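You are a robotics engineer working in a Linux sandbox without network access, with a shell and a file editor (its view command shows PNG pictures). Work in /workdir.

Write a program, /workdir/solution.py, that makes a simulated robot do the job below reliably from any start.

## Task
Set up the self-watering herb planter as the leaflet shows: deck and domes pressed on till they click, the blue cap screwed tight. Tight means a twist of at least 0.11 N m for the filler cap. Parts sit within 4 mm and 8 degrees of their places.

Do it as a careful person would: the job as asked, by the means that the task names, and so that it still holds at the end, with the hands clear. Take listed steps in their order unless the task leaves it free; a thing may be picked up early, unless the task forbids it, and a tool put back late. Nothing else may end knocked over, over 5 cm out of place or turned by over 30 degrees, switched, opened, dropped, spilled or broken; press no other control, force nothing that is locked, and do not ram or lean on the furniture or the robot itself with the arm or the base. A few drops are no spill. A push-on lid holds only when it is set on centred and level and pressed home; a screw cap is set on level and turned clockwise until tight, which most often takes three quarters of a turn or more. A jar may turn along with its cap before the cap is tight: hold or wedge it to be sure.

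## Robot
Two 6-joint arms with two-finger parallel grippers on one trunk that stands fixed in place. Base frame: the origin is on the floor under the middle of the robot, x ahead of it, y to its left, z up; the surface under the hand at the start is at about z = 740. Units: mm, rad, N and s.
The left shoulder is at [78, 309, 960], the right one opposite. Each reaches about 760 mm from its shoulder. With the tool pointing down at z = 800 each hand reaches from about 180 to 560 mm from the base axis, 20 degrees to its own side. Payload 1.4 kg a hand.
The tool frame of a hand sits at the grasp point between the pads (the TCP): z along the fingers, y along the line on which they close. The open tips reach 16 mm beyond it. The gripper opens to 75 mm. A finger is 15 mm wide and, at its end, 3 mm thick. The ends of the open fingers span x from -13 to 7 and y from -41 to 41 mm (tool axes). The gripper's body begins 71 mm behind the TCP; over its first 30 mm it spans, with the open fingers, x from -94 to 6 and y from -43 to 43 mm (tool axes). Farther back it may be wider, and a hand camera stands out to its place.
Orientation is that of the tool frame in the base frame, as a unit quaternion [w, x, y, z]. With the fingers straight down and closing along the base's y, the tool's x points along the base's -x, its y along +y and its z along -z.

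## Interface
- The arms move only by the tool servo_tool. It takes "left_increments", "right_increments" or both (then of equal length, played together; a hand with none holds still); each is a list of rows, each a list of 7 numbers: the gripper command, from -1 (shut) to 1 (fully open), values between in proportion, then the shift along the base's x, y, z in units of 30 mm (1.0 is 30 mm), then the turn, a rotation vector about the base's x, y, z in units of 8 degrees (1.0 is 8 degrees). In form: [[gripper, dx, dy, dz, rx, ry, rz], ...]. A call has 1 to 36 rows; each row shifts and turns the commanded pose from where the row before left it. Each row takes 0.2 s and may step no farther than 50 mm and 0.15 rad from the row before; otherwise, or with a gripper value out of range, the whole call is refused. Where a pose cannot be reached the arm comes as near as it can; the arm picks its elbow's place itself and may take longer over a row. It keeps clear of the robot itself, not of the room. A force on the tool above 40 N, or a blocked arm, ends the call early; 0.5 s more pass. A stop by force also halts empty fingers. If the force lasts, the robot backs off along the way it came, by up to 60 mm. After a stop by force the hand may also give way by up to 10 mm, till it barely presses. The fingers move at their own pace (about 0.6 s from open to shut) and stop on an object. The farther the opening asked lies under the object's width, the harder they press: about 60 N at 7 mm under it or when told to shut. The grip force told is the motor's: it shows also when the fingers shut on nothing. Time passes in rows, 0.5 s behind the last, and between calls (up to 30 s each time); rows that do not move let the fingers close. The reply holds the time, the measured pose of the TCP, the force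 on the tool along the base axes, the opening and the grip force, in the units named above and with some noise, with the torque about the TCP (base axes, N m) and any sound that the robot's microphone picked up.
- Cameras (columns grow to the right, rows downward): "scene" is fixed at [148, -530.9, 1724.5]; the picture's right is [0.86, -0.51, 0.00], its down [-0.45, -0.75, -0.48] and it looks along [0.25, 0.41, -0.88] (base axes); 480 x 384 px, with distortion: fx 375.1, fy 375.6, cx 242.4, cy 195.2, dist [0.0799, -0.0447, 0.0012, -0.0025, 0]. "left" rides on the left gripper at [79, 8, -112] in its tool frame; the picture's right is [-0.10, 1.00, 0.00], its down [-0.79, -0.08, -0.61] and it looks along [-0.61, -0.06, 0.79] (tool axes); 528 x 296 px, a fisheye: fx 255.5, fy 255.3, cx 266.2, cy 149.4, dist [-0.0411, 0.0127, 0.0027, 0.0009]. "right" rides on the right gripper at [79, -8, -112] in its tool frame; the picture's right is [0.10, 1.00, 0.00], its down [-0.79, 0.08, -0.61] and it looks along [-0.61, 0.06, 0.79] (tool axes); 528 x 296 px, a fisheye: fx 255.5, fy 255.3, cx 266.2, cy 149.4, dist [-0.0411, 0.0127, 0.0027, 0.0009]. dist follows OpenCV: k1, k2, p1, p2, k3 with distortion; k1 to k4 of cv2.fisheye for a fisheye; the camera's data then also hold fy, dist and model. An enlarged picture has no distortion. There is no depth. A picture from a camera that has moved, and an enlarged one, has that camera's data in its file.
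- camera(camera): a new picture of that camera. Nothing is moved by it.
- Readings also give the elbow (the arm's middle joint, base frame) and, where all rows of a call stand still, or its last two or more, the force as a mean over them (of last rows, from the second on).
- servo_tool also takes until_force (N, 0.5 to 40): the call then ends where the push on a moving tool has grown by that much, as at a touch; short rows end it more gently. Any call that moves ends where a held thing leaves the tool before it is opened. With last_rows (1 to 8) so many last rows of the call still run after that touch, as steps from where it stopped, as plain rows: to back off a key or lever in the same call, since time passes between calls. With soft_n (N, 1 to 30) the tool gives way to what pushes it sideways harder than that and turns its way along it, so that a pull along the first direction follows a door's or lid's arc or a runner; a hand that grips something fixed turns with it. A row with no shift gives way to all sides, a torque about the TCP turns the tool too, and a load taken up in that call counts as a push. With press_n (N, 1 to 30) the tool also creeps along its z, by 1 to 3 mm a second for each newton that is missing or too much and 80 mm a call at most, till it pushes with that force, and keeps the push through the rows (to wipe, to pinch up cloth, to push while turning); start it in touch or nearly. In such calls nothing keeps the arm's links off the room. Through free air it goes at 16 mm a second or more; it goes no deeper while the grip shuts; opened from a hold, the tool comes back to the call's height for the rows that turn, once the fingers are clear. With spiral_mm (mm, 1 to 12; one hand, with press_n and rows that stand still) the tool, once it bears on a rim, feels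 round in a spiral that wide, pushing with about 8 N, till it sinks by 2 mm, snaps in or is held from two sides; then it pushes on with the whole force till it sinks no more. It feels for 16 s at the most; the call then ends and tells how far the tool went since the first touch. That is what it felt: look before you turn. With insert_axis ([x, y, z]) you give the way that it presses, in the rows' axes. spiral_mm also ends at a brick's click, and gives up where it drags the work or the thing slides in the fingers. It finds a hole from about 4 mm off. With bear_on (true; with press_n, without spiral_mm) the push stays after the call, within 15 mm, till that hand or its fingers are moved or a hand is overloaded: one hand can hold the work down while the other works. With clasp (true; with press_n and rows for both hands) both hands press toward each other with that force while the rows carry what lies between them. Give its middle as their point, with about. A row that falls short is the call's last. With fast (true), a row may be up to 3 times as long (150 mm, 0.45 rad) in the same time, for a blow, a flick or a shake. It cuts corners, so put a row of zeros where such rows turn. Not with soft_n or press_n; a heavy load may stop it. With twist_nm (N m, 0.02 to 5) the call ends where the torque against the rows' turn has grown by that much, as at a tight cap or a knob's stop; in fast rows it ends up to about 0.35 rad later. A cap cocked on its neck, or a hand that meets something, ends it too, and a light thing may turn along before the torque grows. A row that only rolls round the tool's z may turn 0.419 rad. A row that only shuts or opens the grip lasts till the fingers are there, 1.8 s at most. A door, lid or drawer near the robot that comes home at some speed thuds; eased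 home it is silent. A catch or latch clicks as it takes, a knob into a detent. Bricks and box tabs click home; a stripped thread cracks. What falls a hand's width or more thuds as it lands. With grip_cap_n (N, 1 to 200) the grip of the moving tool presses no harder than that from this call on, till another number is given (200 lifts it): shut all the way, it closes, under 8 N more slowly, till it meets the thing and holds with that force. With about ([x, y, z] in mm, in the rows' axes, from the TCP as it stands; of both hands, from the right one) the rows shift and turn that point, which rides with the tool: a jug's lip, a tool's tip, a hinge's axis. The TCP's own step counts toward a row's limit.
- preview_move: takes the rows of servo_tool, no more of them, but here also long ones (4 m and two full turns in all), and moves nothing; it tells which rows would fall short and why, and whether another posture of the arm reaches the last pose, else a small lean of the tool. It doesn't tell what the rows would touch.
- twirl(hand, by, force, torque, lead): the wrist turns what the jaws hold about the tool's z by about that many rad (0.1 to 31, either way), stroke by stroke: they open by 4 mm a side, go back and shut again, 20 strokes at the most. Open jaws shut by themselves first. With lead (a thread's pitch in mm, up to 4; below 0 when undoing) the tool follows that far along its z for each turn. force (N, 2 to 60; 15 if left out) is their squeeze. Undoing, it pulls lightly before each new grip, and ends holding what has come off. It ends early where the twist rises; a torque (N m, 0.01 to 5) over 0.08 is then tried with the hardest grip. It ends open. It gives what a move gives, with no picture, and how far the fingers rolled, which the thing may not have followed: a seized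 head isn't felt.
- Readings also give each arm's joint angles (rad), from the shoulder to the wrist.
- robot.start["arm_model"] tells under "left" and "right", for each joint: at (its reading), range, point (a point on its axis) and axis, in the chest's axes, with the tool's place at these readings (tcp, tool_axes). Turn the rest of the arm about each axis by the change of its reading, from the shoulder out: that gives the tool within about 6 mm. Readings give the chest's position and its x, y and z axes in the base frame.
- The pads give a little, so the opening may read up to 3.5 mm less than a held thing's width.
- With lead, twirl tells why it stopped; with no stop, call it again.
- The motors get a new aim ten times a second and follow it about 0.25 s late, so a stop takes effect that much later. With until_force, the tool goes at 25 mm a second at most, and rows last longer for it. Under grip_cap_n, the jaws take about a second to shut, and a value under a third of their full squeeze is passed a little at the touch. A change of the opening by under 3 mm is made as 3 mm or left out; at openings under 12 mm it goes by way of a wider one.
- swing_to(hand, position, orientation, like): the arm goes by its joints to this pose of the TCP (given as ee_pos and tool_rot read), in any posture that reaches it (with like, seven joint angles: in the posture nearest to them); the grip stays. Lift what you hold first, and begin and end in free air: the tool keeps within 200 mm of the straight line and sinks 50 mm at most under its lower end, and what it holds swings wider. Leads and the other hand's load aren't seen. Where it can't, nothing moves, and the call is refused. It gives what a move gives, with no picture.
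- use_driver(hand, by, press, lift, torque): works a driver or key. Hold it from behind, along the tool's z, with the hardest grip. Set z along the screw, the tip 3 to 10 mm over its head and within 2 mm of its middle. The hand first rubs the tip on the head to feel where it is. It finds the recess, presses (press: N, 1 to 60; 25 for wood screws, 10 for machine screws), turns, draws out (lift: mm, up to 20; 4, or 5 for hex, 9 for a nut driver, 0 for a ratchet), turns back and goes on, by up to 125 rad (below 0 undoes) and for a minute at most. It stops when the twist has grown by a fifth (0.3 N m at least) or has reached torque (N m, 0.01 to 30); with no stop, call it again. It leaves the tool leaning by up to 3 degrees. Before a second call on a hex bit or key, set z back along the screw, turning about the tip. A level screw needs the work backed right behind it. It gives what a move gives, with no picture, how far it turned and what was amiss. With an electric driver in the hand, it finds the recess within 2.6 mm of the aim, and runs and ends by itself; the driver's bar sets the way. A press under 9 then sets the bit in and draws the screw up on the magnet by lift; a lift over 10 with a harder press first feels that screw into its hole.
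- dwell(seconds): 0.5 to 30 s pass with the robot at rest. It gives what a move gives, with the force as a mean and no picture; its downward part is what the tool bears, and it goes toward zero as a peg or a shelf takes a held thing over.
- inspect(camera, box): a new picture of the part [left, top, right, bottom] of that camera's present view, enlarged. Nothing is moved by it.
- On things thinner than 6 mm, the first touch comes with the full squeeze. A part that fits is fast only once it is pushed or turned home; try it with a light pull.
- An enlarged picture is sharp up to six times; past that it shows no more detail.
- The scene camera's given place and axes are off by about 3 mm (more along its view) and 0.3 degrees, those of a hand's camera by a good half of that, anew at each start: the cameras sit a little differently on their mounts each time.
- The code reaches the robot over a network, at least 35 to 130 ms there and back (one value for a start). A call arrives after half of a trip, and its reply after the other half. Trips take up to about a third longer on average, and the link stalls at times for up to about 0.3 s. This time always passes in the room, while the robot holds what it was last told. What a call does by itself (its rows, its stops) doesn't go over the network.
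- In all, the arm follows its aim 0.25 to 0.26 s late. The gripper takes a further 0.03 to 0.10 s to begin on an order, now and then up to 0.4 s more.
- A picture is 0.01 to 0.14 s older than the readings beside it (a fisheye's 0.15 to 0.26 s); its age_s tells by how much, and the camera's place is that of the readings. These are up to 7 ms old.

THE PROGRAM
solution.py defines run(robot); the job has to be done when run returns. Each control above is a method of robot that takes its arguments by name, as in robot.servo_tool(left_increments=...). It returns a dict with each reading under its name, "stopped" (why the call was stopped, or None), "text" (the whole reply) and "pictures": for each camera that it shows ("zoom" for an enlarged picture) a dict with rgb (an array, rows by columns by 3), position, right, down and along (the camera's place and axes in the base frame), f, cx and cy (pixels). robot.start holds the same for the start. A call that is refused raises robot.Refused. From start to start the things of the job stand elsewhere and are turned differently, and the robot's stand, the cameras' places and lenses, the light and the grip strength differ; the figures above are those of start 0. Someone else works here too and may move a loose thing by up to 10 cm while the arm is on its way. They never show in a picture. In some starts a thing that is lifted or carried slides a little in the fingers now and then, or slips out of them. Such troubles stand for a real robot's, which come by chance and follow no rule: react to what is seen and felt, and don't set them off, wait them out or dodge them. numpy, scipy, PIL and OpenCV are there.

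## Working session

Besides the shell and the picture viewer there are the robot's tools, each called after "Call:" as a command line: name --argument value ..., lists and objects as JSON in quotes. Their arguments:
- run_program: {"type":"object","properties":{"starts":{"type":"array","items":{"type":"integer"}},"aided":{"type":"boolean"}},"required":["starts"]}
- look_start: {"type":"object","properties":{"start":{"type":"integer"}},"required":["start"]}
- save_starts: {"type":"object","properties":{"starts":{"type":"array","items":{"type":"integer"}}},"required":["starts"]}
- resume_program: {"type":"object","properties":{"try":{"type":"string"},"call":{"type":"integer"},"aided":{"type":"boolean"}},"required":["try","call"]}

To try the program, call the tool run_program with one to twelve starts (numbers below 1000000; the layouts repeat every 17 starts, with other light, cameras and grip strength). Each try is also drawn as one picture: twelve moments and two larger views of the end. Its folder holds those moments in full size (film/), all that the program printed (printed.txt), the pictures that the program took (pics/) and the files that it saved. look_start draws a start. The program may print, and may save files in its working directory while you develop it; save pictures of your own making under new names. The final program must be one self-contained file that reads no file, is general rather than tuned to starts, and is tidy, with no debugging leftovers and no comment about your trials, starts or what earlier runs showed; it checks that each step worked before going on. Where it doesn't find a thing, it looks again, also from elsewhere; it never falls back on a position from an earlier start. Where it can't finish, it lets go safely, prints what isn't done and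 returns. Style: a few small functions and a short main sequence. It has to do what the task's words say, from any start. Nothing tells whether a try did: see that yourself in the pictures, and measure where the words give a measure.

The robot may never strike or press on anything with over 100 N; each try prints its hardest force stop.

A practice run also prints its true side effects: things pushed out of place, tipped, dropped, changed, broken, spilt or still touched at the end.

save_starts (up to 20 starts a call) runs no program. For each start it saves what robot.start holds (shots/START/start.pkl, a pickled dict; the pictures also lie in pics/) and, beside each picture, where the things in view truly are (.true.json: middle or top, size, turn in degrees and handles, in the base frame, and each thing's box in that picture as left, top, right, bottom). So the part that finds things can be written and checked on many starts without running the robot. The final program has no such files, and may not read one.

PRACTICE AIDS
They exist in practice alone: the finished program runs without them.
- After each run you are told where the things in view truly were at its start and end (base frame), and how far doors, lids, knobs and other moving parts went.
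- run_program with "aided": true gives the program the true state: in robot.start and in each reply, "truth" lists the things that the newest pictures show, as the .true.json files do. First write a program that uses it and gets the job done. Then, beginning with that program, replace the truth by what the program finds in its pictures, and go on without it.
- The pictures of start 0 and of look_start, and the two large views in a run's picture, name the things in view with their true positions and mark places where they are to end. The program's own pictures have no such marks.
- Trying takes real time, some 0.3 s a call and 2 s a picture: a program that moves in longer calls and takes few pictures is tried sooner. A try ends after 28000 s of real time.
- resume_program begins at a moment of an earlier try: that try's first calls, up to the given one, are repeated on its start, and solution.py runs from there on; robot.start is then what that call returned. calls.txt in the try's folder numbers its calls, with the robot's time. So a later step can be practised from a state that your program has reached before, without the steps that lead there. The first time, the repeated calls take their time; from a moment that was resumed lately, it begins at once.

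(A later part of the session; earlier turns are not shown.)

Call:
run_program --starts '[34,35,36,37,38,40,42,43,44,46,48,49]'

```text
start 34: the program ran to its end; ended at 239 s after 121 calls; force stops 0; side effects: hp wick is still touched; picture: runs/016_start34/film.png
truly, at the start (base frame, mm): planter trough middle [543.0, 39.0, 772.0], turned -106.0 degrees; clay wick middle [308.0, -324.0, 760.0], turned 63.0 degrees; plant cup middle [409.0, 415.0, 761.0], turned 84.0 degrees; peat pellet middle [530.0, 359.0, 763.0], turned 117.0 degrees; basil marker middle [543.0, -365.0, 770.0], turned -90.0 degrees; clay wick middle [472.0, -254.0, 760.0], turned -119.0 degrees; plant cup middle [357.0, 317.0, 761.0], turned -156.0 degrees; peat pellet middle [639.0, 270.0, 763.0], turned -61.0 degrees; thyme marker middle [544.0, -225.0, 770.0], turned -90.0 degrees; clay wick middle [662.0, -257.0, 760.0], turned -66.0 degrees; plant cup middle [477.0, 551.0, 761.0], turned 159.0 degrees; peat pellet middle [549.0, 273.0, 763.0], turned -149.0 degrees; mint marker middle [543.0, -295.0, 770.0], turned -90.0 degrees; level float middle [593.0, -240.0, 781.0], turned -116.0 degrees; planter deck middle [348.0, 63.0, 757.0], turned -92.0 degrees; seed dome middle [394.0, 535.0, 762.0], turned 18.0 degrees
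truly, at the end (base frame, mm): planter trough middle [543.0, 39.0, 772.0], turned -106.0 degrees; clay wick middle [525.0, -6.0, 824.0], turned 142.0 degrees; plant cup middle [409.0, 415.0, 761.0], turned 84.0 degrees; peat pellet middle [530.0, 359.0, 763.0], turned 117.0 degrees; basil marker middle [543.0, -365.0, 770.0], turned -90.0 degrees; clay wick middle [559.0, 66.0, 766.0], turned -96.0 degrees; plant cup middle [357.0, 317.0, 761.0], turned -156.0 degrees; peat pellet middle [639.0, 270.0, 763.0], turned -61.0 degrees; thyme marker middle [544.0, -225.0, 770.0], turned -90.0 degrees; clay wick middle [578.0, 133.0, 766.0], turned 25.0 degrees; plant cup middle [477.0, 551.0, 761.0], turned 159.0 degrees; peat pellet middle [549.0, 273.0, 763.0], turned -149.0 degrees; mint marker middle [543.0, -295.0, 770.0], turned -90.0 degrees; level float middle [593.0, -240.0, 781.0], turned -116.0 degrees; planter deck middle [348.0, 63.0, 757.0], turned -92.0 degrees; seed dome middle [394.0, 535.0, 762.0], turned 18.0 degrees
TROUBLE set_wicks the right arm does not reach
Not done: wicks, float, deck, cups, pellets, domes, markers, cap (the right arm does not reach).

start 35: the program ran to its end; ended at 1329 s after 719 calls; force stops 0; side effects: none; picture: runs/016_start35/film.png
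truly, at the start (base frame, mm): planter trough middle [530.0, 33.0, 772.0], turned -93.0 degrees; clay wick middle [516.0, -196.0, 760.0], turned -121.0 degrees; plant cup middle [619.0, 278.0, 761.0], turned 77.0 degrees; peat pellet middle [341.0, 355.0, 763.0], turned -180.0 degrees; basil marker middle [580.0, -336.0, 770.0], turned -89.0 degrees; clay wick middle [439.0, -386.0, 760.0], turned 3.0 degrees; plant cup middle [421.0, 418.0, 761.0], turned 26.0 degrees; peat pellet middle [573.0, 365.0, 763.0], turned -106.0 degrees; thyme marker middle [577.0, -196.0, 770.0], turned -89.0 degrees; clay wick middle [766.0, -260.0, 760.0], turned 152.0 degrees; plant cup middle [395.0, 496.0, 761.0], turned -178.0 degrees; peat pellet middle [305.0, 407.0, 763.0], turned 85.0 degrees; mint marker middle [579.0, -266.0, 770.0], turned -89.0 degrees; level float middle [521.0, -238.0, 781.0], turned -77.0 degrees; planter deck middle [358.0, 45.0, 757.0], turned -93.0 degrees; seed dome middle [448.0, 312.0, 762.0], turned 58.0 degrees
truly, at the end (base frame, mm): planter trough middle [530.0, 32.0, 772.0], turned -93.0 degrees; plant cup middle [544.0, 132.0, 804.0], turned 62.0 degrees; peat pellet middle [541.0, 62.0, 810.0], turned 138.0 degrees; basil marker middle [491.0, 134.0, 832.0], turned -93.0 degrees; plant cup middle [540.0, 62.0, 804.0], turned -19.0 degrees; peat pellet middle [543.0, 133.0, 810.0], turned -118.0 degrees; thyme marker middle [487.0, 65.0, 832.0], turned -94.0 degrees; plant cup middle [536.0, -8.0, 804.0], turned 121.0 degrees; peat pellet middle [536.0, -8.0, 810.0], turned 1.0 degrees; mint marker middle [283.0, 1.0, 742.0], turned -91.0 degrees; level float middle [495.0, -76.0, 787.0], turned -60.0 degrees; planter deck middle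 [530.0, 32.0, 815.0], turned -93.0 degrees; seed dome middle [544.0, 132.0, 836.0], turned 35.0 degrees; seed dome middle [540.0, 62.0, 836.0], turned 44.0 degrees; seed dome middle [536.0, -8.0, 836.0], turned 105.0 degrees; filler cap middle [545.0, -79.0, 819.0], turned -78.0 degrees
TROUBLE set_cap the cap would not get tight

start 36: the program ran to its end; ended at 1178 s after 600 calls; force stops 0; side effects: none; picture: runs/016_start36/film.png
truly, at the start (base frame, mm): planter trough middle [548.0, 124.0, 772.0], turned 87.0 degrees; clay wick middle [479.0, -257.0, 760.0], turned 121.0 degrees; plant cup middle [484.0, 482.0, 761.0], turned -152.0 degrees; peat pellet middle [527.0, 385.0, 763.0], turned -93.0 degrees; basil marker middle [567.0, -225.0, 770.0], turned -84.0 degrees; clay wick middle [544.0, -325.0, 760.0], turned 133.0 degrees; plant cup middle [572.0, 662.0, 761.0], turned 76.0 degrees; peat pellet middle [617.0, 328.0, 763.0], turned 151.0 degrees; thyme marker middle [552.0, -86.0, 770.0], turned -84.0 degrees; clay wick middle [288.0, -262.0, 760.0], turned 15.0 degrees; plant cup middle [382.0, 662.0, 761.0], turned 104.0 degrees; peat pellet middle [636.0, 563.0, 763.0], turned -49.0 degrees; mint marker middle [559.0, -155.0, 770.0], turned -84.0 degrees; level float middle [457.0, -74.0, 781.0], turned -70.0 degrees; planter deck middle [352.0, 128.0, 757.0], turned -94.0 degrees; seed dome middle [304.0, 515.0, 762.0], turned -33.0 degrees
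truly, at the end (base frame, mm): planter trough middle [547.0, 124.0, 772.0], turned 87.0 degrees; plant cup middle [535.0, 25.0, 804.0], turned 143.0 degrees; peat pellet middle [538.0, 95.0, 810.0], turned -123.0 degrees; basil marker middle [587.0, 23.0, 832.0], turned -93.0 degrees; plant cup middle [538.0, 95.0, 804.0], turned 14.0 degrees; peat pellet middle [535.0, 24.0, 810.0], turned 144.0 degrees; thyme marker middle [590.0, 92.0, 832.0], turned -94.0 degrees; plant cup middle [542.0, 165.0, 804.0], turned 32.0 degrees; peat pellet middle [542.0, 164.0, 810.0], turned -101.0 degrees; mint marker middle [593.0, 163.0, 832.0], turned -93.0 degrees; level float middle [580.0, 233.0, 787.0], turned -27.0 degrees; planter deck middle [547.0, 124.0, 815.0], turned 87.0 degrees; seed dome middle [304.0, 515.0, 762.0], turned -33.0 degrees; seed dome middle [407.0, 539.0, 762.0], turned -173.0 degrees; seed dome middle [418.0, 371.0, 762.0], turned -135.0 degrees; filler cap middle [530.0, 235.0, 819.0], turned 2.0 degrees
TROUBLE set_domes no way to bring the dome to its place
TROUBLE set_cap the cap would not get tight

start 37: the program ran to its end; ended at 1836 s after 902 calls; force stops 0; side effects: none; picture: runs/016_start37/film.png
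truly, at the start (base frame, mm): planter trough middle [521.0, 26.0, 772.0], turned 86.0 degrees; clay wick middle [422.0, -161.0, 760.0], turned -103.0 degrees; plant cup middle [657.0, 268.0, 761.0], turned -19.0 degrees; peat pellet middle [348.0, 468.0, 763.0], turned -45.0 degrees; basil marker middle [574.0, -352.0, 770.0], turned -82.0 degrees; clay wick middle [511.0, -152.0, 760.0], turned -88.0 degrees; plant cup middle [417.0, 258.0, 761.0], turned -152.0 degrees; peat pellet middle [732.0, 499.0, 763.0], turned -38.0 degrees; thyme marker middle [555.0, -213.0, 770.0], turned -82.0 degrees; clay wick middle [269.0, -199.0, 760.0], turned 131.0 degrees; plant cup middle [626.0, 385.0, 761.0], turned 91.0 degrees; peat pellet middle [281.0, 333.0, 763.0], turned 122.0 degrees; mint marker middle [564.0, -282.0, 770.0], turned -82.0 degrees; level float middle [431.0, -234.0, 781.0], turned -100.0 degrees; planter deck middle [362.0, 52.0, 757.0], turned -89.0 degrees; seed dome middle [528.0, 291.0, 762.0], turned -165.0 degrees
truly, at the end (base frame, mm): planter trough middle [521.0, 26.0, 772.0], turned 86.0 degrees; plant cup middle [512.0, -3.0, 804.0], turned -53.0 degrees; peat pellet middle [507.0, -73.0, 810.0], turned -106.0 degrees; basil marker middle [656.0, -113.0, 760.0], turned -82.0 degrees; plant cup middle [507.0, -73.0, 804.0], turned 173.0 degrees; peat pellet middle [516.0, 67.0, 810.0], turned -76.0 degrees; thyme marker middle [563.0, -7.0, 832.0], turned -93.0 degrees; plant cup middle [516.0, 67.0, 804.0], turned 65.0 degrees; peat pellet middle [512.0, -3.0, 810.0], turned 20.0 degrees; mint marker middle [568.0, 64.0, 832.0], turned -94.0 degrees; level float middle [556.0, 134.0, 787.0], turned -54.0 degrees; planter deck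 middle [521.0, 26.0, 815.0], turned 86.0 degrees; seed dome middle [512.0, -3.0, 836.0], turned 161.0 degrees; seed dome middle [507.0, -73.0, 836.0], turned 172.0 degrees; seed dome middle [516.0, 67.0, 836.0], turned 96.0 degrees; filler cap middle [506.0, 137.0, 819.0], turned 141.0 degrees
TROUBLE set_cap the cap would not get tight

start 38: the program crashed; ended at 1107 s after 525 calls; force stops 0; side effects: none; picture: runs/016_start38/film.png
truly, at the start (base frame, mm): planter trough middle [520.0, 35.0, 772.0], turned 85.0 degrees; clay wick middle [233.0, -174.0, 760.0], turned 105.0 degrees; plant cup middle [259.0, 268.0, 761.0], turned -159.0 degrees; peat pellet middle [284.0, 514.0, 763.0], turned -24.0 degrees; basil marker middle [502.0, -310.0, 770.0], turned -92.0 degrees; clay wick middle [538.0, -371.0, 760.0], turned -28.0 degrees; plant cup middle [384.0, 332.0, 761.0], turned -36.0 degrees; peat pellet middle [606.0, 362.0, 763.0], turned -62.0 degrees; thyme marker middle [506.0, -170.0, 770.0], turned -92.0 degrees; clay wick middle [364.0, -134.0, 760.0], turned -118.0 degrees; plant cup middle [269.0, 410.0, 761.0], turned -159.0 degrees; peat pellet middle [690.0, 430.0, 763.0], turned -151.0 degrees; mint marker middle [504.0, -240.0, 770.0], turned -92.0 degrees; level float middle [397.0, -193.0, 781.0], turned -59.0 degrees; planter deck middle [285.0, 42.0, 757.0], turned -90.0 degrees; seed dome middle [527.0, 282.0, 762.0], turned 13.0 degrees
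truly, at the end (base frame, mm): planter trough middle [520.0, 35.0, 772.0], turned 85.0 degrees; plant cup middle [510.0, 7.0, 804.0], turned -109.0 degrees; peat pellet middle [515.0, 75.0, 810.0], turned -96.0 degrees; basil marker middle [502.0, -310.0, 770.0], turned -92.0 degrees; plant cup middle [504.0, -63.0, 804.0], turned -81.0 degrees; peat pellet middle [504.0, -63.0, 810.0], turned -104.0 degrees; thyme marker middle [506.0, -170.0, 770.0], turned -92.0 degrees; plant cup middle [515.0, 76.0, 804.0], turned 116.0 degrees; peat pellet middle [510.0, 8.0, 810.0], turned 158.0 degrees; mint marker middle [504.0, -240.0, 770.0], turned -92.0 degrees; level float middle [557.0, 143.0, 787.0], turned -21.0 degrees; planter deck middle [520.0, 35.0, 815.0], turned 85.0 degrees; seed dome middle [527.0, 282.0, 762.0], turned 13.0 degrees; seed dome middle [479.0, 407.0, 762.0], turned 16.0 degrees; seed dome middle [597.0, 525.0, 762.0], turned 157.0 degrees; filler cap middle [666.0, -289.0, 748.0], turned -10.0 degrees
Traceback (most recent call last):
  File "solution.py", line 1653, in run
    snap(bench, to_do)  # DEV
    ~~~~^^^^^^^^^^^^^^
  File "solution.py", line 1708, in snap
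    st=dict(n=bench.robot.n,to_do=list(STEPS)[list(STEPS).index(to_do[0]):],all=list(STEPS),arms=[{k:v for k,v in a.__dict__.items() if k not in('robot','lens','reply','sounds')} for a in bench.arms],things=[dict(t.__dict__,on=ix(t.on)) for t in bench.things],
                                                                                                                                                                                                                                   ~~^^^^^^
  File "solution.py", line 1707, in <lambda>
    A=bench.things+bench.arms; ix=lambda o:None if o is None else [i for i,x in enumerate(A) if x is o][0]
                                                                  ~~~~~~~~~~~~~~~~~~~~~~~~~~~~~~~~~~~~~^^^
IndexError: list index out of range

start 40: the program crashed; ended at 1258 s after 618 calls; force stops 0; side effects: none; picture: runs/016_start40/film.png
truly, at the start (base frame, mm): planter trough middle [554.0, 61.0, 772.0], turned -93.0 degrees; clay wick middle [417.0, -242.0, 760.0], turned -153.0 degrees; plant cup middle [594.0, 564.0, 761.0], turned 9.0 degrees; peat pellet middle [474.0, 321.0, 763.0], turned 101.0 degrees; basil marker middle [570.0, -311.0, 770.0], turned -71.0 degrees; clay wick middle [309.0, -181.0, 760.0], turned -140.0 degrees; plant cup middle [315.0, 279.0, 761.0], turned 175.0 degrees; peat pellet middle [509.0, 260.0, 763.0], turned -67.0 degrees; thyme marker middle [525.0, -179.0, 770.0], turned -71.0 degrees; clay wick middle [575.0, -396.0, 760.0], turned -156.0 degrees; plant cup middle [381.0, 472.0, 761.0], turned -160.0 degrees; peat pellet middle [406.0, 263.0, 763.0], turned -11.0 degrees; mint marker middle [547.0, -245.0, 770.0], turned -71.0 degrees; level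 float middle [433.0, -150.0, 781.0], turned -113.0 degrees; planter deck middle [352.0, 47.0, 757.0], turned -90.0 degrees; seed dome middle [610.0, 288.0, 762.0], turned 171.0 degrees
truly, at the end (base frame, mm): planter trough middle [554.0, 61.0, 772.0], turned -93.0 degrees; plant cup middle [560.0, 21.0, 804.0], turned -41.0 degrees; peat pellet middle [561.0, 21.0, 810.0], turned 73.0 degrees; basil marker middle [333.0, 33.0, 742.0], turned -93.0 degrees; plant cup middle [567.0, 161.0, 804.0], turned -158.0 degrees; peat pellet middle [567.0, 161.0, 810.0], turned -37.0 degrees; thyme marker middle [525.0, -179.0, 770.0], turned -72.0 degrees; plant cup middle [563.0, 90.0, 804.0], turned 150.0 degrees; peat pellet middle [563.0, 90.0, 810.0], turned -28.0 degrees; mint marker middle [546.0, -245.0, 770.0], turned -72.0 degrees; planter deck middle [554.0, 61.0, 815.0], turned -93.0 degrees; seed dome middle [567.0, 161.0, 836.0], turned -162.0 degrees; seed dome middle [563.0, 90.0, 836.0], turned 92.0 degrees; seed dome middle [560.0, 21.0, 836.0], turned -98.0 degrees; filler cap middle [725.0, -178.0, 748.0], turned 175.0 degrees; wick holder middle [369.0, -218.0, 748.0], turned -90.0 degrees
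TROUBLE set_markers gone
Traceback (most recent call last):
  File "solution.py", line 1653, in run
    snap(bench, to_do)  # DEV
    ~~~~^^^^^^^^^^^^^^
  File "solution.py", line 1708, in snap
    st=dict(n=bench.robot.n,to_do=list(STEPS)[list(STEPS).index(to_do[0]):],all=list(STEPS),arms=[{k:v for k,v in a.__dict__.items() if k not in('robot','lens','reply','sounds')} for a in bench.arms],things=[dict(t.__dict__,on=ix(t.on)) for t in bench.things],
                                                                                                                                                                                                                                   ~~^^^^^^
  File "solution.py", line 1707, in <lambda>
    A=bench.things+bench.arms; ix=lambda o:None if o is None else [i for i,x in enumerate(A) if x is o][0]
                                                                  ~~~~~~~~~~~~~~~~~~~~~~~~~~~~~~~~~~~~~^^^
IndexError: list index out of range

start 42: the program ran to its end; ended at 1323 s after 728 calls; force stops 0; side effects: none; picture: runs/016_start42/film.png
truly, at the start (base frame, mm): planter trough middle [536.0, -45.0, 772.0], turned -83.0 degrees; clay wick middle [425.0, -203.0, 760.0], turned -99.0 degrees; plant cup middle [588.0, 170.0, 761.0], turned -87.0 degrees; peat pellet middle [344.0, 220.0, 763.0], turned 163.0 degrees; basil marker middle [525.0, -464.0, 770.0], turned -91.0 degrees; clay wick middle [421.0, -429.0, 760.0], turned -3.0 degrees; plant cup middle [452.0, 330.0, 761.0], turned 113.0 degrees; peat pellet middle [373.0, 318.0, 763.0], turned 177.0 degrees; thyme marker middle [529.0, -324.0, 770.0], turned -91.0 degrees; clay wick middle [713.0, -375.0, 760.0], turned 84.0 degrees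; plant cup middle [369.0, 385.0, 761.0], turned 29.0 degrees; peat pellet middle [431.0, 225.0, 763.0], turned -2.0 degrees; mint marker middle [527.0, -394.0, 770.0], turned -91.0 degrees; level float middle [505.0, -256.0, 781.0], turned -90.0 degrees; planter deck middle [344.0, -21.0, 757.0], turned -86.0 degrees; seed dome middle [657.0, 445.0, 762.0], turned -129.0 degrees
truly, at the end (base frame, mm): planter trough middle [535.0, -45.0, 772.0], turned -83.0 degrees; plant cup middle [532.0, 54.0, 804.0], turned -92.0 degrees; peat pellet middle [541.0, -14.0, 810.0], turned 125.0 degrees; basil marker middle [480.0, 49.0, 832.0], turned -83.0 degrees; plant cup middle [540.0, -15.0, 804.0], turned 80.0 degrees; peat pellet middle [548.0, -84.0, 810.0], turned 165.0 degrees; thyme marker middle [488.0, -21.0, 832.0], turned -84.0 degrees; plant cup middle [548.0, -85.0, 804.0], turned -16.0 degrees; peat pellet middle [531.0, 54.0, 810.0], turned -25.0 degrees; mint marker middle [496.0, -90.0, 832.0], turned -83.0 degrees; level float middle [520.0, -158.0, 787.0], turned -74.0 degrees; planter deck middle [535.0, -45.0, 815.0], turned -83.0 degrees; seed dome middle [548.0, -85.0, 836.0], turned 162.0 degrees; seed dome middle [532.0, 54.0, 836.0], turned 94.0 degrees; seed dome middle [540.0, -15.0, 836.0], turned -38.0 degrees; filler cap middle [570.0, -152.0, 820.0], turned -46.0 degrees
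TROUBLE set_cap the cap would not get tight

start 43: the program ran to its end; ended at 1678 s after 843 calls; force stops 0; side effects: none; picture: runs/016_start43/film.png
truly, at the start (base frame, mm): planter trough middle [524.0, -48.0, 772.0], turned -90.0 degrees; clay wick middle [300.0, -345.0, 760.0], turned 75.0 degrees; plant cup middle [409.0, 297.0, 761.0], turned 127.0 degrees; peat pellet middle [656.0, 376.0, 763.0], turned 75.0 degrees; basil marker middle [524.0, -463.0, 770.0], turned -97.0 degrees; plant cup middle [741.0, 155.0, 761.0], turned 103.0 degrees; peat pellet middle [639.0, 111.0, 763.0], turned 31.0 degrees; thyme marker middle [541.0, -324.0, 770.0], turned -97.0 degrees; clay wick middle [380.0, -417.0, 760.0], turned -42.0 degrees; plant cup middle [567.0, 181.0, 761.0], turned 21.0 degrees; peat pellet middle [495.0, 150.0, 763.0], turned 116.0 degrees; mint marker middle [532.0, -393.0, 770.0], turned -97.0 degrees; level float middle [418.0, -195.0, 781.0], turned -74.0 degrees; planter deck middle [353.0, 1.0, 757.0], turned -76.0 degrees; seed dome middle [728.0, 238.0, 762.0], turned 117.0 degrees; seed dome middle [424.0, 481.0, 762.0], turned -29.0 degrees
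truly, at the end (base frame, mm): planter trough middle [525.0, -48.0, 772.0], turned -90.0 degrees; plant cup middle [533.0, -88.0, 804.0], turned 87.0 degrees; peat pellet middle [534.0, -88.0, 810.0], turned 20.0 degrees; basil marker middle [479.0, 52.0, 832.0], turned -90.0 degrees; plant cup middle [533.0, -19.0, 804.0], turned 95.0 degrees; peat pellet middle [533.0, -19.0, 810.0], turned 4.0 degrees; thyme marker middle [481.0, -18.0, 832.0], turned -90.0 degrees; plant cup middle [533.0, 51.0, 804.0], turned 2.0 degrees; peat pellet middle [532.0, 51.0, 810.0], turned 136.0 degrees; mint marker middle [480.0, -89.0, 832.0], turned -90.0 degrees; level float middle [496.0, -158.0, 787.0], turned -75.0 degrees; planter deck middle [525.0, -48.0, 815.0], turned -90.0 degrees; seed dome middle [533.0, 51.0, 836.0], turned 98.0 degrees; seed dome middle [533.0, -88.0, 836.0], turned -105.0 degrees; seed dome middle [533.0, -19.0, 836.0], turned -46.0 degrees; filler cap middle [547.0, -158.0, 824.0], turned -56.0 degrees
TROUBLE set_cap the right arm does not reach

start 44: the program crashed; ended at 1227 s after 604 calls; force stops 0; side effects: none; picture: runs/016_start44/film.png
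truly, at the start (base frame, mm): planter trough middle [524.0, 52.0, 772.0], turned -90.0 degrees; clay wick middle [424.0, -253.0, 760.0], turned -9.0 degrees; plant cup middle [484.0, 286.0, 761.0], turned -81.0 degrees; peat pellet middle [627.0, 10.0, 763.0], turned 174.0 degrees; basil marker middle [524.0, -299.0, 770.0], turned -90.0 degrees; clay wick middle [590.0, -200.0, 760.0], turned 38.0 degrees; plant cup middle [365.0, 305.0, 761.0], turned -74.0 degrees; peat pellet middle [623.0, 105.0, 763.0], turned 72.0 degrees; thyme marker middle [523.0, -159.0, 770.0], turned -90.0 degrees; clay wick middle [572.0, -328.0, 760.0], turned -149.0 degrees; plant cup middle [554.0, 488.0, 761.0], turned -86.0 degrees; peat pellet middle [352.0, 388.0, 763.0], turned -14.0 degrees; mint marker middle [523.0, -229.0, 770.0], turned -90.0 degrees; level float middle [440.0, -187.0, 781.0], turned -93.0 degrees; planter deck middle [370.0, 72.0, 757.0], turned 86.0 degrees; seed dome middle [629.0, 297.0, 762.0], turned 171.0 degrees
truly, at the end (base frame, mm): planter trough middle [524.0, 52.0, 772.0], turned -90.0 degrees; plant cup middle [533.0, 151.0, 804.0], turned -95.0 degrees; peat pellet middle [627.0, 10.0, 763.0], turned 174.0 degrees; basil marker middle [489.0, 13.0, 825.0], turned -91.0 degrees; plant cup middle [533.0, 81.0, 804.0], turned -90.0 degrees; peat pellet middle [532.0, 151.0, 810.0], turned 49.0 degrees; thyme marker middle [522.0, -159.0, 770.0], turned -90.0 degrees; plant cup middle [532.0, 11.0, 804.0], turned -134.0 degrees; peat pellet middle [352.0, 388.0, 763.0], turned -14.0 degrees; mint marker middle [522.0, -229.0, 770.0], turned -90.0 degrees; planter deck middle [524.0, 52.0, 815.0], turned -90.0 degrees; seed dome middle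 [533.0, 151.0, 836.0], turned 148.0 degrees; seed dome middle [533.0, 81.0, 836.0], turned -87.0 degrees; seed dome middle [532.0, 11.0, 836.0], turned -60.0 degrees; filler cap middle [442.0, -296.0, 748.0], turned 168.0 degrees; wick holder middle [369.0, -218.0, 748.0], turned -90.0 degrees
TROUBLE set_pellets no way to bring the pellet to its place
TROUBLE set_markers gone
Traceback (most recent call last):
  File "solution.py", line 1653, in run
    snap(bench, to_do)  # DEV
    ~~~~^^^^^^^^^^^^^^
  File "solution.py", line 1708, in snap
    st=dict(n=bench.robot.n,to_do=list(STEPS)[list(STEPS).index(to_do[0]):],all=list(STEPS),arms=[{k:v for k,v in a.__dict__.items() if k not in('robot','lens','reply','sounds')} for a in bench.arms],things=[dict(t.__dict__,on=ix(t.on)) for t in bench.things],
                                                                                                                                                                                                                                   ~~^^^^^^
  File "solution.py", line 1707, in <lambda>
    A=bench.things+bench.arms; ix=lambda o:None if o is None else [i for i,x in enumerate(A) if x is o][0]
                                                                  ~~~~~~~~~~~~~~~~~~~~~~~~~~~~~~~~~~~~~^^^
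IndexError: list index out of range

start 46: the program did not end by itself; ended at 232 s after 122 calls; force stops 0; side effects: hp float is still touched; picture: runs/016_start46/film.png
truly, at the start (base frame, mm): planter trough middle [506.0, 76.0, 772.0], turned -90.0 degrees; clay wick middle [570.0, -361.0, 760.0], turned -135.0 degrees; plant cup middle [365.0, 571.0, 761.0], turned 90.0 degrees; peat pellet middle [558.0, 365.0, 763.0], turned 87.0 degrees; basil marker middle [631.0, -219.0, 770.0], turned -84.0 degrees; clay wick middle [297.0, -251.0, 760.0], turned -26.0 degrees; plant cup middle [636.0, 294.0, 761.0], turned -16.0 degrees; peat pellet middle [448.0, 328.0, 763.0], turned -41.0 degrees; thyme marker middle [617.0, -80.0, 770.0], turned -84.0 degrees; clay wick middle [292.0, -306.0, 760.0], turned -138.0 degrees; plant cup middle [373.0, 287.0, 761.0], turned -22.0 degrees; peat pellet middle [564.0, 304.0, 763.0], turned 32.0 degrees; mint marker middle [624.0, -150.0, 770.0], turned -84.0 degrees; level float middle [438.0, -185.0, 781.0], turned -127.0 degrees; planter deck middle [351.0, 36.0, 757.0], turned -90.0 degrees; seed dome middle [363.0, 388.0, 762.0], turned -156.0 degrees
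truly, at the end (base frame, mm): planter trough middle [506.0, 76.0, 772.0], turned -90.0 degrees; clay wick middle [514.0, 36.0, 766.0], turned -85.0 degrees; plant cup middle [365.0, 571.0, 761.0], turned 90.0 degrees; peat pellet middle [558.0, 365.0, 763.0], turned 87.0 degrees; basil marker middle [631.0, -219.0, 770.0], turned -84.0 degrees; clay wick middle [515.0, 176.0, 766.0], turned 56.0 degrees; plant cup middle [636.0, 294.0, 761.0], turned -16.0 degrees; peat pellet middle [448.0, 328.0, 763.0], turned -41.0 degrees; thyme marker middle [617.0, -80.0, 770.0], turned -84.0 degrees; clay wick middle [514.0, 106.0, 766.0], turned -37.0 degrees; plant cup middle [373.0, 287.0, 761.0], turned -22.0 degrees; peat pellet middle [564.0, 304.0, 763.0], turned 32.0 degrees; mint marker middle [624.0, -150.0, 770.0], turned -84.0 degrees; level float middle [463.0, -39.0, 856.0], turned -115.0 degrees; planter deck middle [351.0, 36.0, 757.0], turned -90.0 degrees; seed dome middle [363.0, 388.0, 762.0], turned -156.0 degrees

start 48: the program ran to its end; ended at 1557 s after 756 calls; force stops 0; side effects: none; picture: runs/016_start48/film.png
truly, at the start (base frame, mm): planter trough middle [549.0, -69.0, 772.0], turned -81.0 degrees; clay wick middle [548.0, -249.0, 760.0], turned -10.0 degrees; plant cup middle [309.0, 202.0, 761.0], turned 121.0 degrees; peat pellet middle [423.0, 211.0, 763.0], turned -163.0 degrees; basil marker middle [522.0, -450.0, 770.0], turned -87.0 degrees; clay wick middle [429.0, -371.0, 760.0], turned 124.0 degrees; plant cup middle [387.0, 454.0, 761.0], turned -93.0 degrees; peat pellet middle [633.0, 298.0, 763.0], turned -164.0 degrees; thyme marker middle [514.0, -310.0, 770.0], turned -87.0 degrees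; clay wick middle [280.0, -131.0, 760.0], turned 124.0 degrees; plant cup middle [516.0, 353.0, 761.0], turned 11.0 degrees; peat pellet middle [363.0, 305.0, 763.0], turned 48.0 degrees; mint marker middle [518.0, -380.0, 770.0], turned -87.0 degrees; level float middle [458.0, -320.0, 781.0], turned -110.0 degrees; planter deck middle [373.0, -43.0, 757.0], turned -93.0 degrees; seed dome middle [496.0, 254.0, 762.0], turned 173.0 degrees
truly, at the end (base frame, mm): planter trough middle [549.0, -69.0, 772.0], turned -81.0 degrees; plant cup middle [541.0, 31.0, 804.0], turned 134.0 degrees; peat pellet middle [553.0, -38.0, 810.0], turned 173.0 degrees; basil marker middle [481.0, 24.0, 826.0], turned -81.0 degrees; plant cup middle [564.0, -107.0, 804.0], turned -143.0 degrees; peat pellet middle [541.0, 30.0, 810.0], turned 173.0 degrees; thyme marker middle [502.0, -46.0, 832.0], turned -81.0 degrees; plant cup middle [553.0, -38.0, 804.0], turned -29.0 degrees; peat pellet middle [565.0, -107.0, 810.0], turned -7.0 degrees; mint marker middle [514.0, -116.0, 832.0], turned -81.0 degrees; level float middle [538.0, -182.0, 787.0], turned -101.0 degrees; planter deck middle [549.0, -69.0, 815.0], turned -81.0 degrees; seed dome middle [564.0, -107.0, 836.0], turned 72.0 degrees; seed dome middle [553.0, -38.0, 836.0], turned -95.0 degrees; seed dome middle [541.0, 31.0, 836.0], turned 145.0 degrees; filler cap middle [589.0, -174.0, 821.0], turned -116.0 degrees
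TROUBLE set_cap the cap would not get tight

start 49: the program crashed; ended at 823 s after 382 calls; force stops 0; side effects: none; picture: runs/016_start49/film.png
truly, at the start (base frame, mm): planter trough middle [510.0, -74.0, 772.0], turned -90.0 degrees; clay wick middle [407.0, -419.0, 760.0], turned 17.0 degrees; plant cup middle [418.0, 221.0, 761.0], turned 172.0 degrees; peat pellet middle [572.0, 311.0, 763.0], turned -93.0 degrees; basil marker middle [573.0, -419.0, 770.0], turned -73.0 degrees; clay wick middle [656.0, -403.0, 760.0], turned 175.0 degrees; plant cup middle [590.0, 133.0, 761.0], turned -41.0 degrees; peat pellet middle [615.0, -41.0, 763.0], turned -178.0 degrees; thyme marker middle [533.0, -285.0, 770.0], turned -73.0 degrees; clay wick middle [482.0, -378.0, 760.0], turned -176.0 degrees; plant cup middle [340.0, 386.0, 761.0], turned 140.0 degrees; peat pellet middle [478.0, 146.0, 763.0], turned 159.0 degrees; mint marker middle [553.0, -352.0, 770.0], turned -73.0 degrees; level float middle [438.0, -287.0, 781.0], turned -106.0 degrees; planter deck middle [342.0, 6.0, 757.0], turned -93.0 degrees; seed dome middle [417.0, 337.0, 762.0], turned -87.0 degrees
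truly, at the end (base frame, mm): planter trough middle [510.0, -74.0, 772.0], turned -90.0 degrees; plant cup middle [518.0, -44.0, 804.0], turned 148.0 degrees; peat pellet middle [572.0, 311.0, 763.0], turned -93.0 degrees; basil marker middle [573.0, -419.0, 770.0], turned -73.0 degrees; plant cup middle [518.0, 26.0, 804.0], turned -49.0 degrees; peat pellet middle [615.0, -41.0, 763.0], turned -178.0 degrees; thyme marker middle [533.0, -285.0, 770.0], turned -73.0 degrees; plant cup middle [490.0, -91.0, 836.0], turned -104.0 degrees; peat pellet middle [478.0, 146.0, 763.0], turned 159.0 degrees; mint marker middle [553.0, -352.0, 770.0], turned -73.0 degrees; level float middle [482.0, -184.0, 787.0], turned -96.0 degrees; planter deck middle [510.0, -74.0, 815.0], turned -90.0 degrees; seed dome middle [417.0, 337.0, 762.0], turned -87.0 degrees; seed dome middle [453.0, 450.0, 762.0], turned -165.0 degrees; seed dome middle [595.0, 388.0, 762.0], turned -119.0 degrees; filler cap middle [613.0, -210.0, 748.0], turned 160.0 degrees
Traceback (most recent call last):
  File "solution.py", line 1653, in run
    snap(bench, to_do)  # DEV
    ~~~~^^^^^^^^^^^^^^
  File "solution.py", line 1708, in snap
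    st=dict(n=bench.robot.n,to_do=list(STEPS)[list(STEPS).index(to_do[0]):],all=list(STEPS),arms=[{k:v for k,v in a.__dict__.items() if k not in('robot','lens','reply','sounds')} for a in bench.arms],things=[dict(t.__dict__,on=ix(t.on)) for t in bench.things],
                                                                                                                                                                                                                                   ~~^^^^^^
  File "solution.py", line 1707, in <lambda>
    A=bench.things+bench.arms; ix=lambda o:None if o is None else [i for i,x in enumerate(A) if x is o][0]
                                                                  ~~~~~~~~~~~~~~~~~~~~~~~~~~~~~~~~~~~~~^^^
IndexError: list index out of range
```

```bash
cd /workdir; for s in 35 42; do echo "--- $s"; python dev/lg.py 016 $s | cut -c1-300; done; tail -5 runs/016_start46/printed.txt; tail -3 runs/016_start46/calls.txt; ls runs/016_start46
```

```text
--- 35

wick@524,-192,740 R10 w10 >347,-28,752 c2.61 a(-1,-2,-1) g8.8 h#4(-1,0,-1,0,-2,0) D(0,0,0,0) L#5(1,1,-1,0)
wick@346,-28,753 L20 w10 >549,135,746 c1.49 a(1,-1,0) g8.8 h#10(1,0,0,0,0,0) O(-1,-4,20,0) I(1,1,6,1) D(1,1,-2,1) L#13(0,0,-2,0)
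wick@776,-256,740 R57 w10 >343,43,753 c6.68 a(-5,6,-1) a(7,-1,0) a(-2,3,1) g8.4 h#20(0,0,1,0,0,0) D(3,0,-1,1) L#21(3,0,0,0)
wick@342,42,752 L28 w10 >544,68,748 c1.64 a(3,0,0) g8.8 h#26(-1,0,0,0,0,0) O(-1,-1,21,1) I(0,0,4,1) D(-1,0,0,0) L#29(2,-2,0,0)
wick@448,-384,740 R28 w10 >544,0,748 c1.78 a(2,2,0) g8.8 h#34(-1,0,0,0,0,0) O(0,-6,16,0) I(1,0,12,2) O(1,0,16,0) I(-1,1,7,1) D(-1,0,-1,1) L#39(2,1,-1,0)
float@532,-236,740 R20 w6 >503,-74,748 c1.19 a(5,-2,-2) a(0,1,0) g4.9 h#45(-1,0,0,0,0,0) O(0,-3,26,1) I(0,1,13,1) D(0,1,-4,1) L#48(0,0,-2,0)
deck@364,47,741 L20 w20.8 >535,36,799 c1.4 a(1,2,1) g20.6 h#52(3,0,1,0,1,0) O(-2,0,26,1) N(-2,0,10,0) I(-1,0,2,0) S(0,-1,3,1) L#56(2,-1,1,0)
press@0,0,70 L20 T(3,0,-6) <heard: snap> b20
cup@628,284,740 L28 w40 >550,136,785 c1.84 a(4,5,0) a(5,1,2) a(-1,0,0) g38.8 h#64(-1,0,0,0,0,0) O(1,2,35,0) I(1,0,23,1) D(-1,0,-1,1) L#67(2,3,0,0)
cup@428,424,740 L28 w40 >545,66,784 c1.74 a(1,0,0) g38.8 h#72(1,0,0,0,0,0) O(1,2,36,0) I(-1,1,17,2) D(-1,0,-1,2) L#75(2,0,0,0)
cup@400,500,740 L35 w40 >543,-3,784 c1.96 a(2,0,2) g38.8 h#80(-1,0,2,0,0,0) O(-4,3,29,1) I(-1,0,18,2) D(-1,0,-1,2) L#83(3,1,0,0)
pellet@580,372,740 L28 w32 >549,136,800 c1.95 a(-1,0,-2) g30.4 h#88(-1,0,-2,0,0,0) O(2,4,34,0) I(0,1,17,1) D(-1,1,-3,1) L#91(3,2,-2,0)
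pellet@344,360,740 L28 w32 >545,66,800 c2.01 a(0,-1,0) g30.4 h#96(0,0,0,0,0,1) O(1,3,32,0) I(0,0,16,1) D(0,0,-4,2) L#99(3,-1,-2,0)
pellet@308,416,740 L35 w32 >542,-3,800 c2.21 a(0,1,-1) g30.4 h#104(2,0,3,1,-2,0) O(2,2,35,1) I(-1,1,14,1) D(-1,1,-8,1) L#107(2,0,-2,0)
dome@452,316,740 L20 w48 >549,137,815 c1.54 a(4,3,0) a(3,0,0) g46.9 h#113(-1,0,1,1,-1,0) O(4,4,28,1) N(1,0,17,0) I(0,2,1,1) D(0,2,0,1) ~118cu.50 S(1,0,1,1) L#120(3,-3,1,0)
press@-101,8,118 L20 T(1,2,-3) <heard: snap> b16
dome@328,288,740 L28 w48 >545,67,813 c1.88 a(0,-1,1) g47.2 h#126(-1,0,1,0,0,0) O(0,2,24,0) N(2,4,23,1) I(-1,2,3,1) D(0,2,0,1) ~131cu.25 S(1,1,2,1) L#133(4,0,2,0)
press@-30,8,118 L28 T(-1,1,-4) <heard: snap> b16
dome@512,496,740 L35 w48 >545,-3,814 c2.14 a(0,4,0) g47.2 h#139(-1,0,0,1,-1,0) O(2,-3,23,0) N(1,0,16,0) I(0,0,3,1) D(0,-1,0,1) ~144cu.40 S(0,-2,2,1) L#146(3,-1,1,0)
press@39,9,118 R28 T(2,0,-5) <heard: snap> b16
basil@588,-332,748 R28 w36 >490,-4,810 c2.87 a(0,-3,1) g35.0 h#152(-1,1,2,0,-2,1) O(1,1,20,1) I(2,3,13,1) S(3,1,13,1) O(0,4,21,1) I(-2,4,14,0) S(-2,2,14,1) O(1,3,21,1) I(0,4,14,0) S(0,2,15,1) O(1,1,22,1) I(-1,-1,15,1) S(-1,-2,15,1) O(0,2,20,0) I(4,1,6,1) D(2,1,2,1) S(2,0,3,1) L#173(2,-1,-1,0)
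basil@488,-1,810 L28 w36 >495,139,810 c1.41 a(0,-2,0) g35.3 h#178(-2,-1,-1,2,-2,-2) O(3,2,22,0) I(0,1,6,2) D(0,1,-1,2) S(1,0,1,1) L#183(4,-1,1,2)
thyme@584,-192,748 R41 w36 >493,70,811 c1.9 a(0,1,0) g35.0 h#188(1,1,0,-1,1,0) O(2,-1,18,0) I(1,1,5,1) D(1,0,-1,1) S(3,1,0,4) L#193(4,-1,0,0)
mint@588,-260,748 R28 w36 >489,0,810 c1.45 a(-2,-2,-1) g35.3 ~197mi.59 h#198(-2,1,9,0,15,1) O(1,1,21,0) I(-1,0,5,2) D(-2,-1,-6,2) S(-2,1,-4,2) ~203mi.00 ~203mi.00 U#203(0,0,0,0)
cap@460,-284,740 R28 w35 >552,-75,817 c2.18 a(1,-2,-1) g33.6 h#208(1,0,-1,0,1,0) O(-2,2,6,2) I(1,1,0,2) S(1,0,0,0) L#213(3,2,0,1)
screw@552,-77,817 R41 a(2,2,-1) g33.6
   80 True vw 0.04 miss [-0.8 -4.8 0. 8.5 2.7 4.7] cap 7.8 lean 0.7 trough [537.8 35.8] -92.7 a(1,0,2) g34.3
   80 True vw 0.01 miss [ 0.5 -2.2 1.2 -1.9 4.6 3.1] cap 6.9 lean 0.7 trough [537.5 35.8] -92.6 a(2,0,-1) g33.9
   80 True vw 0.03 miss [-1.1 -0.1 -0.6 -8.4 0.6 6.1] cap 6.3 lean 0.7 trough [537.9 34.9] -92.7 a(1,1,0) g33.9
   80 True vw 0.03 miss [-1.5 -1.9 -0.1 -0.2 2.4 6. ] cap 5.6 lean 0.7 trough [537.2 35.4] -92.6 a(-1,-1,1) g34.3
   80 True vw -0.18 miss [ 2.3 -4.1 7.4 -11.1 8.7 0.7] cap 4.8 lean 0.6 trough [537. 35.7] -92.4 a(1,-1,1) g33.2
   80 True vw -0.26 miss [ -0.9 -4.7 7.1 -10.9 -0.9 5.2] cap 4.3 lean 0.6 trough [537.9 35.1] -92.6 a(1,0,0) g33.9
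   80 True vw 0.19 miss [-1.2 -1.7 -4.1 8.2 -2.7 11. ] cap 3.6 lean 0.7 trough [537.2 35.6] -92.5 a(1,0,0) g34.3
   80 True vw -0.39 miss [ 0.1 -5.8 10.6 -17. -1. 3.9] cap 2.8 lean 0.7 trough [537.9 35.1] -92.5 a(0,1,1) g33.2
   79 True vw 0.06 miss [-0.4 -3.6 4. -4.1 6.1 19.1] cap 2.3 lean 0.7 trough [537.6 35.6] -92.4 a(1,1,-1) g34.3
   79 True vw -0.16 miss [-1.6 -6.9 5.9 -9.7 4.6 10.7] cap 1.7 lean 1.0 trough [537.3 35.5] -92.3 {TROUBLE set_cap the cap would not get tight}
--- 42

wick@432,-204,740 R35 w10 >539,53,746 c1.92 a(2,2,0) g9.1 h#4(-1,1,-1,0,0,0) O(1,-6,20,1) I(0,-1,4,1) D(-1,-1,-1,1) L#7(1,-2,0,0)
wick@720,-380,740 R47 w10 >545,-15,748 c2.64 a(0,-5,0) g9.1 h#12(-1,1,1,0,0,0) ~13wi.20 ~13wi.40 {held not seen} O(-1,-8,21,1) I(2,2,13,4) ~15wi.10 ~15wi.15 {held not seen} O(2,5,22,0) I(1,4,14,1) ~17wi.20 ~17wi.47 {held not seen} O(0,-3,19,0) I(4,6,14,3) ~19wi.10 ~19wi.25 {held not seen} O(1,2,21,0
wick@428,-432,740 R28 w10 >555,-88,748 c1.64 a(4,-3,-1) g8.7 h#26(-2,0,-1,0,-1,0) O(1,-3,20,0) I(0,0,6,1) D(0,0,-1,1) L#29(2,-1,0,0)
float@512,-260,740 R20 w6 >526,-160,748 c1.18 a(2,-3,-1) g4.9 h#34(-3,1,-2,0,-1,0) O(1,-3,28,0) I(1,0,12,1) D(0,1,-4,1) L#37(1,1,-2,0)
deck@351,-23,740 R0 w20.8 >376,-23,740 c2.53 a(4,-2,1) g20.9 h#41(-1,1,1,0,0,0) D(0,2,0,0) L#42(1,2,0,0)
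deck@376,-23,740 R20 w20.8 >542,-48,800 c1.51 a(1,1,-1) g20.9 h#46(0,0,-1,0,-1,0) O(-2,-2,26,1) N(-1,0,8,1) I(-1,-1,2,1) S(0,-2,4,1) O(-1,0,10,1) I(-6,-1,5,1) S(-5,0,5,2) O(2,0,10,1) I(0,4,4,1) S(0,6,5,1) O(2,-3,12,1) I(0,-1,4,1) S(0,0,4,1) O(0,-2,12,1) I(8,-3,5,2) S(7,-2,6,2) O(1,0,14,1) I(-2,4,5,2
press@0,0,70 R28 T(1,0,-6) <heard: snap> b20
cup@600,168,740 L28 w40 >538,52,784 c1.81 a(0,-3,0) g39.1 h#70(-2,1,0,-1,0,0) O(0,1,33,0) I(0,0,19,1) D(-1,0,-1,1) L#73(3,-1,0,0)
cup@464,328,740 L35 w40 >547,-15,784 c1.99 a(2,2,-1) g39.1 h#78(0,0,0,1,0,-1) O(1,4,32,0) I(0,0,19,2) D(0,0,-1,2) L#81(3,0,1,0)
cup@380,388,740 L41 w40 >555,-86,784 c2.43 a(4,1,-1) g39.1 h#86(-2,0,0,1,-1,-1) O(2,2,33,0) I(1,0,23,1) D(0,0,-1,1) L#89(4,0,1,0)
pellet@440,224,740 L28 w32 >539,55,800 c2.01 a(3,1,0) g30.4 h#94(0,0,-1,0,0,0) O(0,2,33,0) I(2,1,20,1) D(-1,0,-4,1) L#97(2,2,-2,0)
pellet@352,220,740 R35 w32 >547,-16,799 c2.25 a(4,3,1) g30.4 h#102(-1,0,1,0,-2,0) O(2,0,34,1) I(0,0,16,1) D(-2,1,-6,1) L#105(3,3,-2,0)
pellet@384,320,740 L47 w32 >554,-86,799 c2.67 a(3,-1,-1) g30.4 h#110(1,0,-1,0,-2,0) O(-3,2,27,2) I(0,1,18,2) D(-1,0,-5,3) L#113(3,0,-2,0)
dome@564,256,740 L28 w48 >540,54,815 c1.6 a(3,3,2) g47.1 h#118(0,0,2,1,0,-1) O(4,4,28,1) N(3,0,18,0) I(0,1,2,1) D(0,1,0,1) ~123cu.30 S(1,0,1,1) L#125(2,-2,1,0)
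press@-100,8,118 L28 T(2,-1,-4) b16 T(1,0,-4) <heard: snap> b21
dome@552,360,740 L35 w48 >549,-17,814 c2.07 a(4,2,1) g47.1 h#132(0,0,1,0,0,0) O(0,4,27,1) N(0,1,16,1) I(-1,2,2,0) D(-1,2,0,0) ~137cu.20 S(0,1,2,0) L#139(2,0,2,0)
press@-28,9,118 R28 T(0,0,-5) <heard: snap> b16
dome@664,444,740 L47 w48 >556,-88,814 c2.94 a(3,-2,1) g46.7 h#145(0,1,2,-1,0,1) O(1,4,28,1) N(0,2,20,0) I(-1,1,2,1) D(-1,2,0,1) ~150cu.25 S(0,1,1,0) L#152(1,-1,2,0)
press@41,9,118 R28 T(1,0,-5) b16 T(1,0,-5) <heard: snap> b21
basil@532,-468,748 R35 w36 >488,47,810 c1.61 a(3,-1,0) g35.0 h#159(0,1,1,0,-1,0) O(2,3,19,0) I(3,0,5,1) D(2,0,-2,1) S(5,0,2,7) L#164(4,1,0,3)
thyme@532,-324,748 R28 w36 >494,-22,810 c1.37 a(4,-3,0) a(2,1,1) g35.0 h#170(-1,0,1,0,-1,-1) O(2,1,19,1) I(2,1,4,1) D(0,0,-2,1) S(2,0,2,3) L#175(4,0,0,2)
mint@528,-396,748 R20 w36 >502,-91,810 c1.2 a(2,-4,-1) g35.0 h#180(-2,2,-1,-1,-5,0) O(2,-2,18,0) I(2,1,5,2) D(1,1,2,2) S(2,1,3,1) L#185(5,0,-1,1)
cap@616,-272,740 R28 w35 >575,-153,818 c2.23 ~188ca.03 a(1,-1,1) g0.0
cap@617,-272,742 R28 w35 >575,-153,818 c2.06 {moved cap [ 617.3 -272.2  741.9] [ 659.1 -299.   744.7]}
cap@659,-299,742 R35 w35 >575,-153,818 c2.28 a(3,-2,-2) g33.8 h#194(-2,1,-1,0,0,0) O(0,-1,11,0) I(0,0,-1,1) S(1,0,0,0) L#199(4,1,0,0)
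screw@576,-157,818 R35 a(1,3,-1) g33.8
   59 True vw 0.22 miss [ 1.2 -4.7 3.7 -1.2 7.5 13.5] cap 6.6 lean 0.9 trough [544.3 -49.3] -83.6 a(1,0,2) g33.8
   59 True vw 0.10 miss [ 0.2 0. -6. 7.6 2.6 11.4] cap 6.4 lean 0.9 trough [543.2 -49.6] -83.7 a(2,1,1) g34.2
   60 True vw 0.05 miss [ 1.2 1.2 -7.7 6.2 -2.8 9.8] cap 5.8 lean 1.0 trough [543.1 -49.6] -83.6 a(2,2,0) g34.2
   59 True vw 0.14 miss [ 1.1 0.3 -7.2 4. 4.5 13.1] cap 5.5 lean 1.0 trough [543.5 -49.4] -83.8 a(2,1,1) g34.2
   59 True vw 0.15 miss [-0.3 -0.6 -2.9 -0.4 3.4 14.6] cap 4.8 lean 1.0 trough [543.6 -50. ] -83.9 a(0,-1,1) g34.2
   60 True vw 0.01 miss [ 0.5 2.5 -9.2 4.8 -2.6 8.8] cap 4.4 lean 0.9 trough [543.2 -49.5] -83.8 a(1,1,0) g34.2
   60 True vw 0.10 miss [ 1. -2.2 0.6 -1.4 0.6 8.3] cap 4.0 lean 0.8 trough [542.9 -49.4] -83.7 a(0,0,0) g34.2
   59 True vw 0.09 miss [ 1.7 1.9 -10.9 12.8 3.8 13.7] cap 3.5 lean 1.0 trough [542.7 -48.8] -83.6 a(1,0,0) g34.2
   59 True vw 0.19 miss [ 2.4 -1.4 -1.9 1.9 6.4 13.4] cap 3.0 lean 0.9 trough [542.8 -49.3] -83.8 a(1,1,1) g34.2
   59 True vw 0.18 miss [ 1.5 -1.5 -1.7 0.8 5.4 14.6] cap 2.5 lean 0.8 trough [542.8 -49.6] -83.8 {TROUBLE set_cap the cap would not get tight}
120 231.4 s servo_tool
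121 231.4 s camera
122 231.5 s inspect
calls.txt
film
film.png
log.txt
pics
printed.txt
snap_finding.pkl
snap_float.pkl
snap_wicks.pkl
solution.py
```

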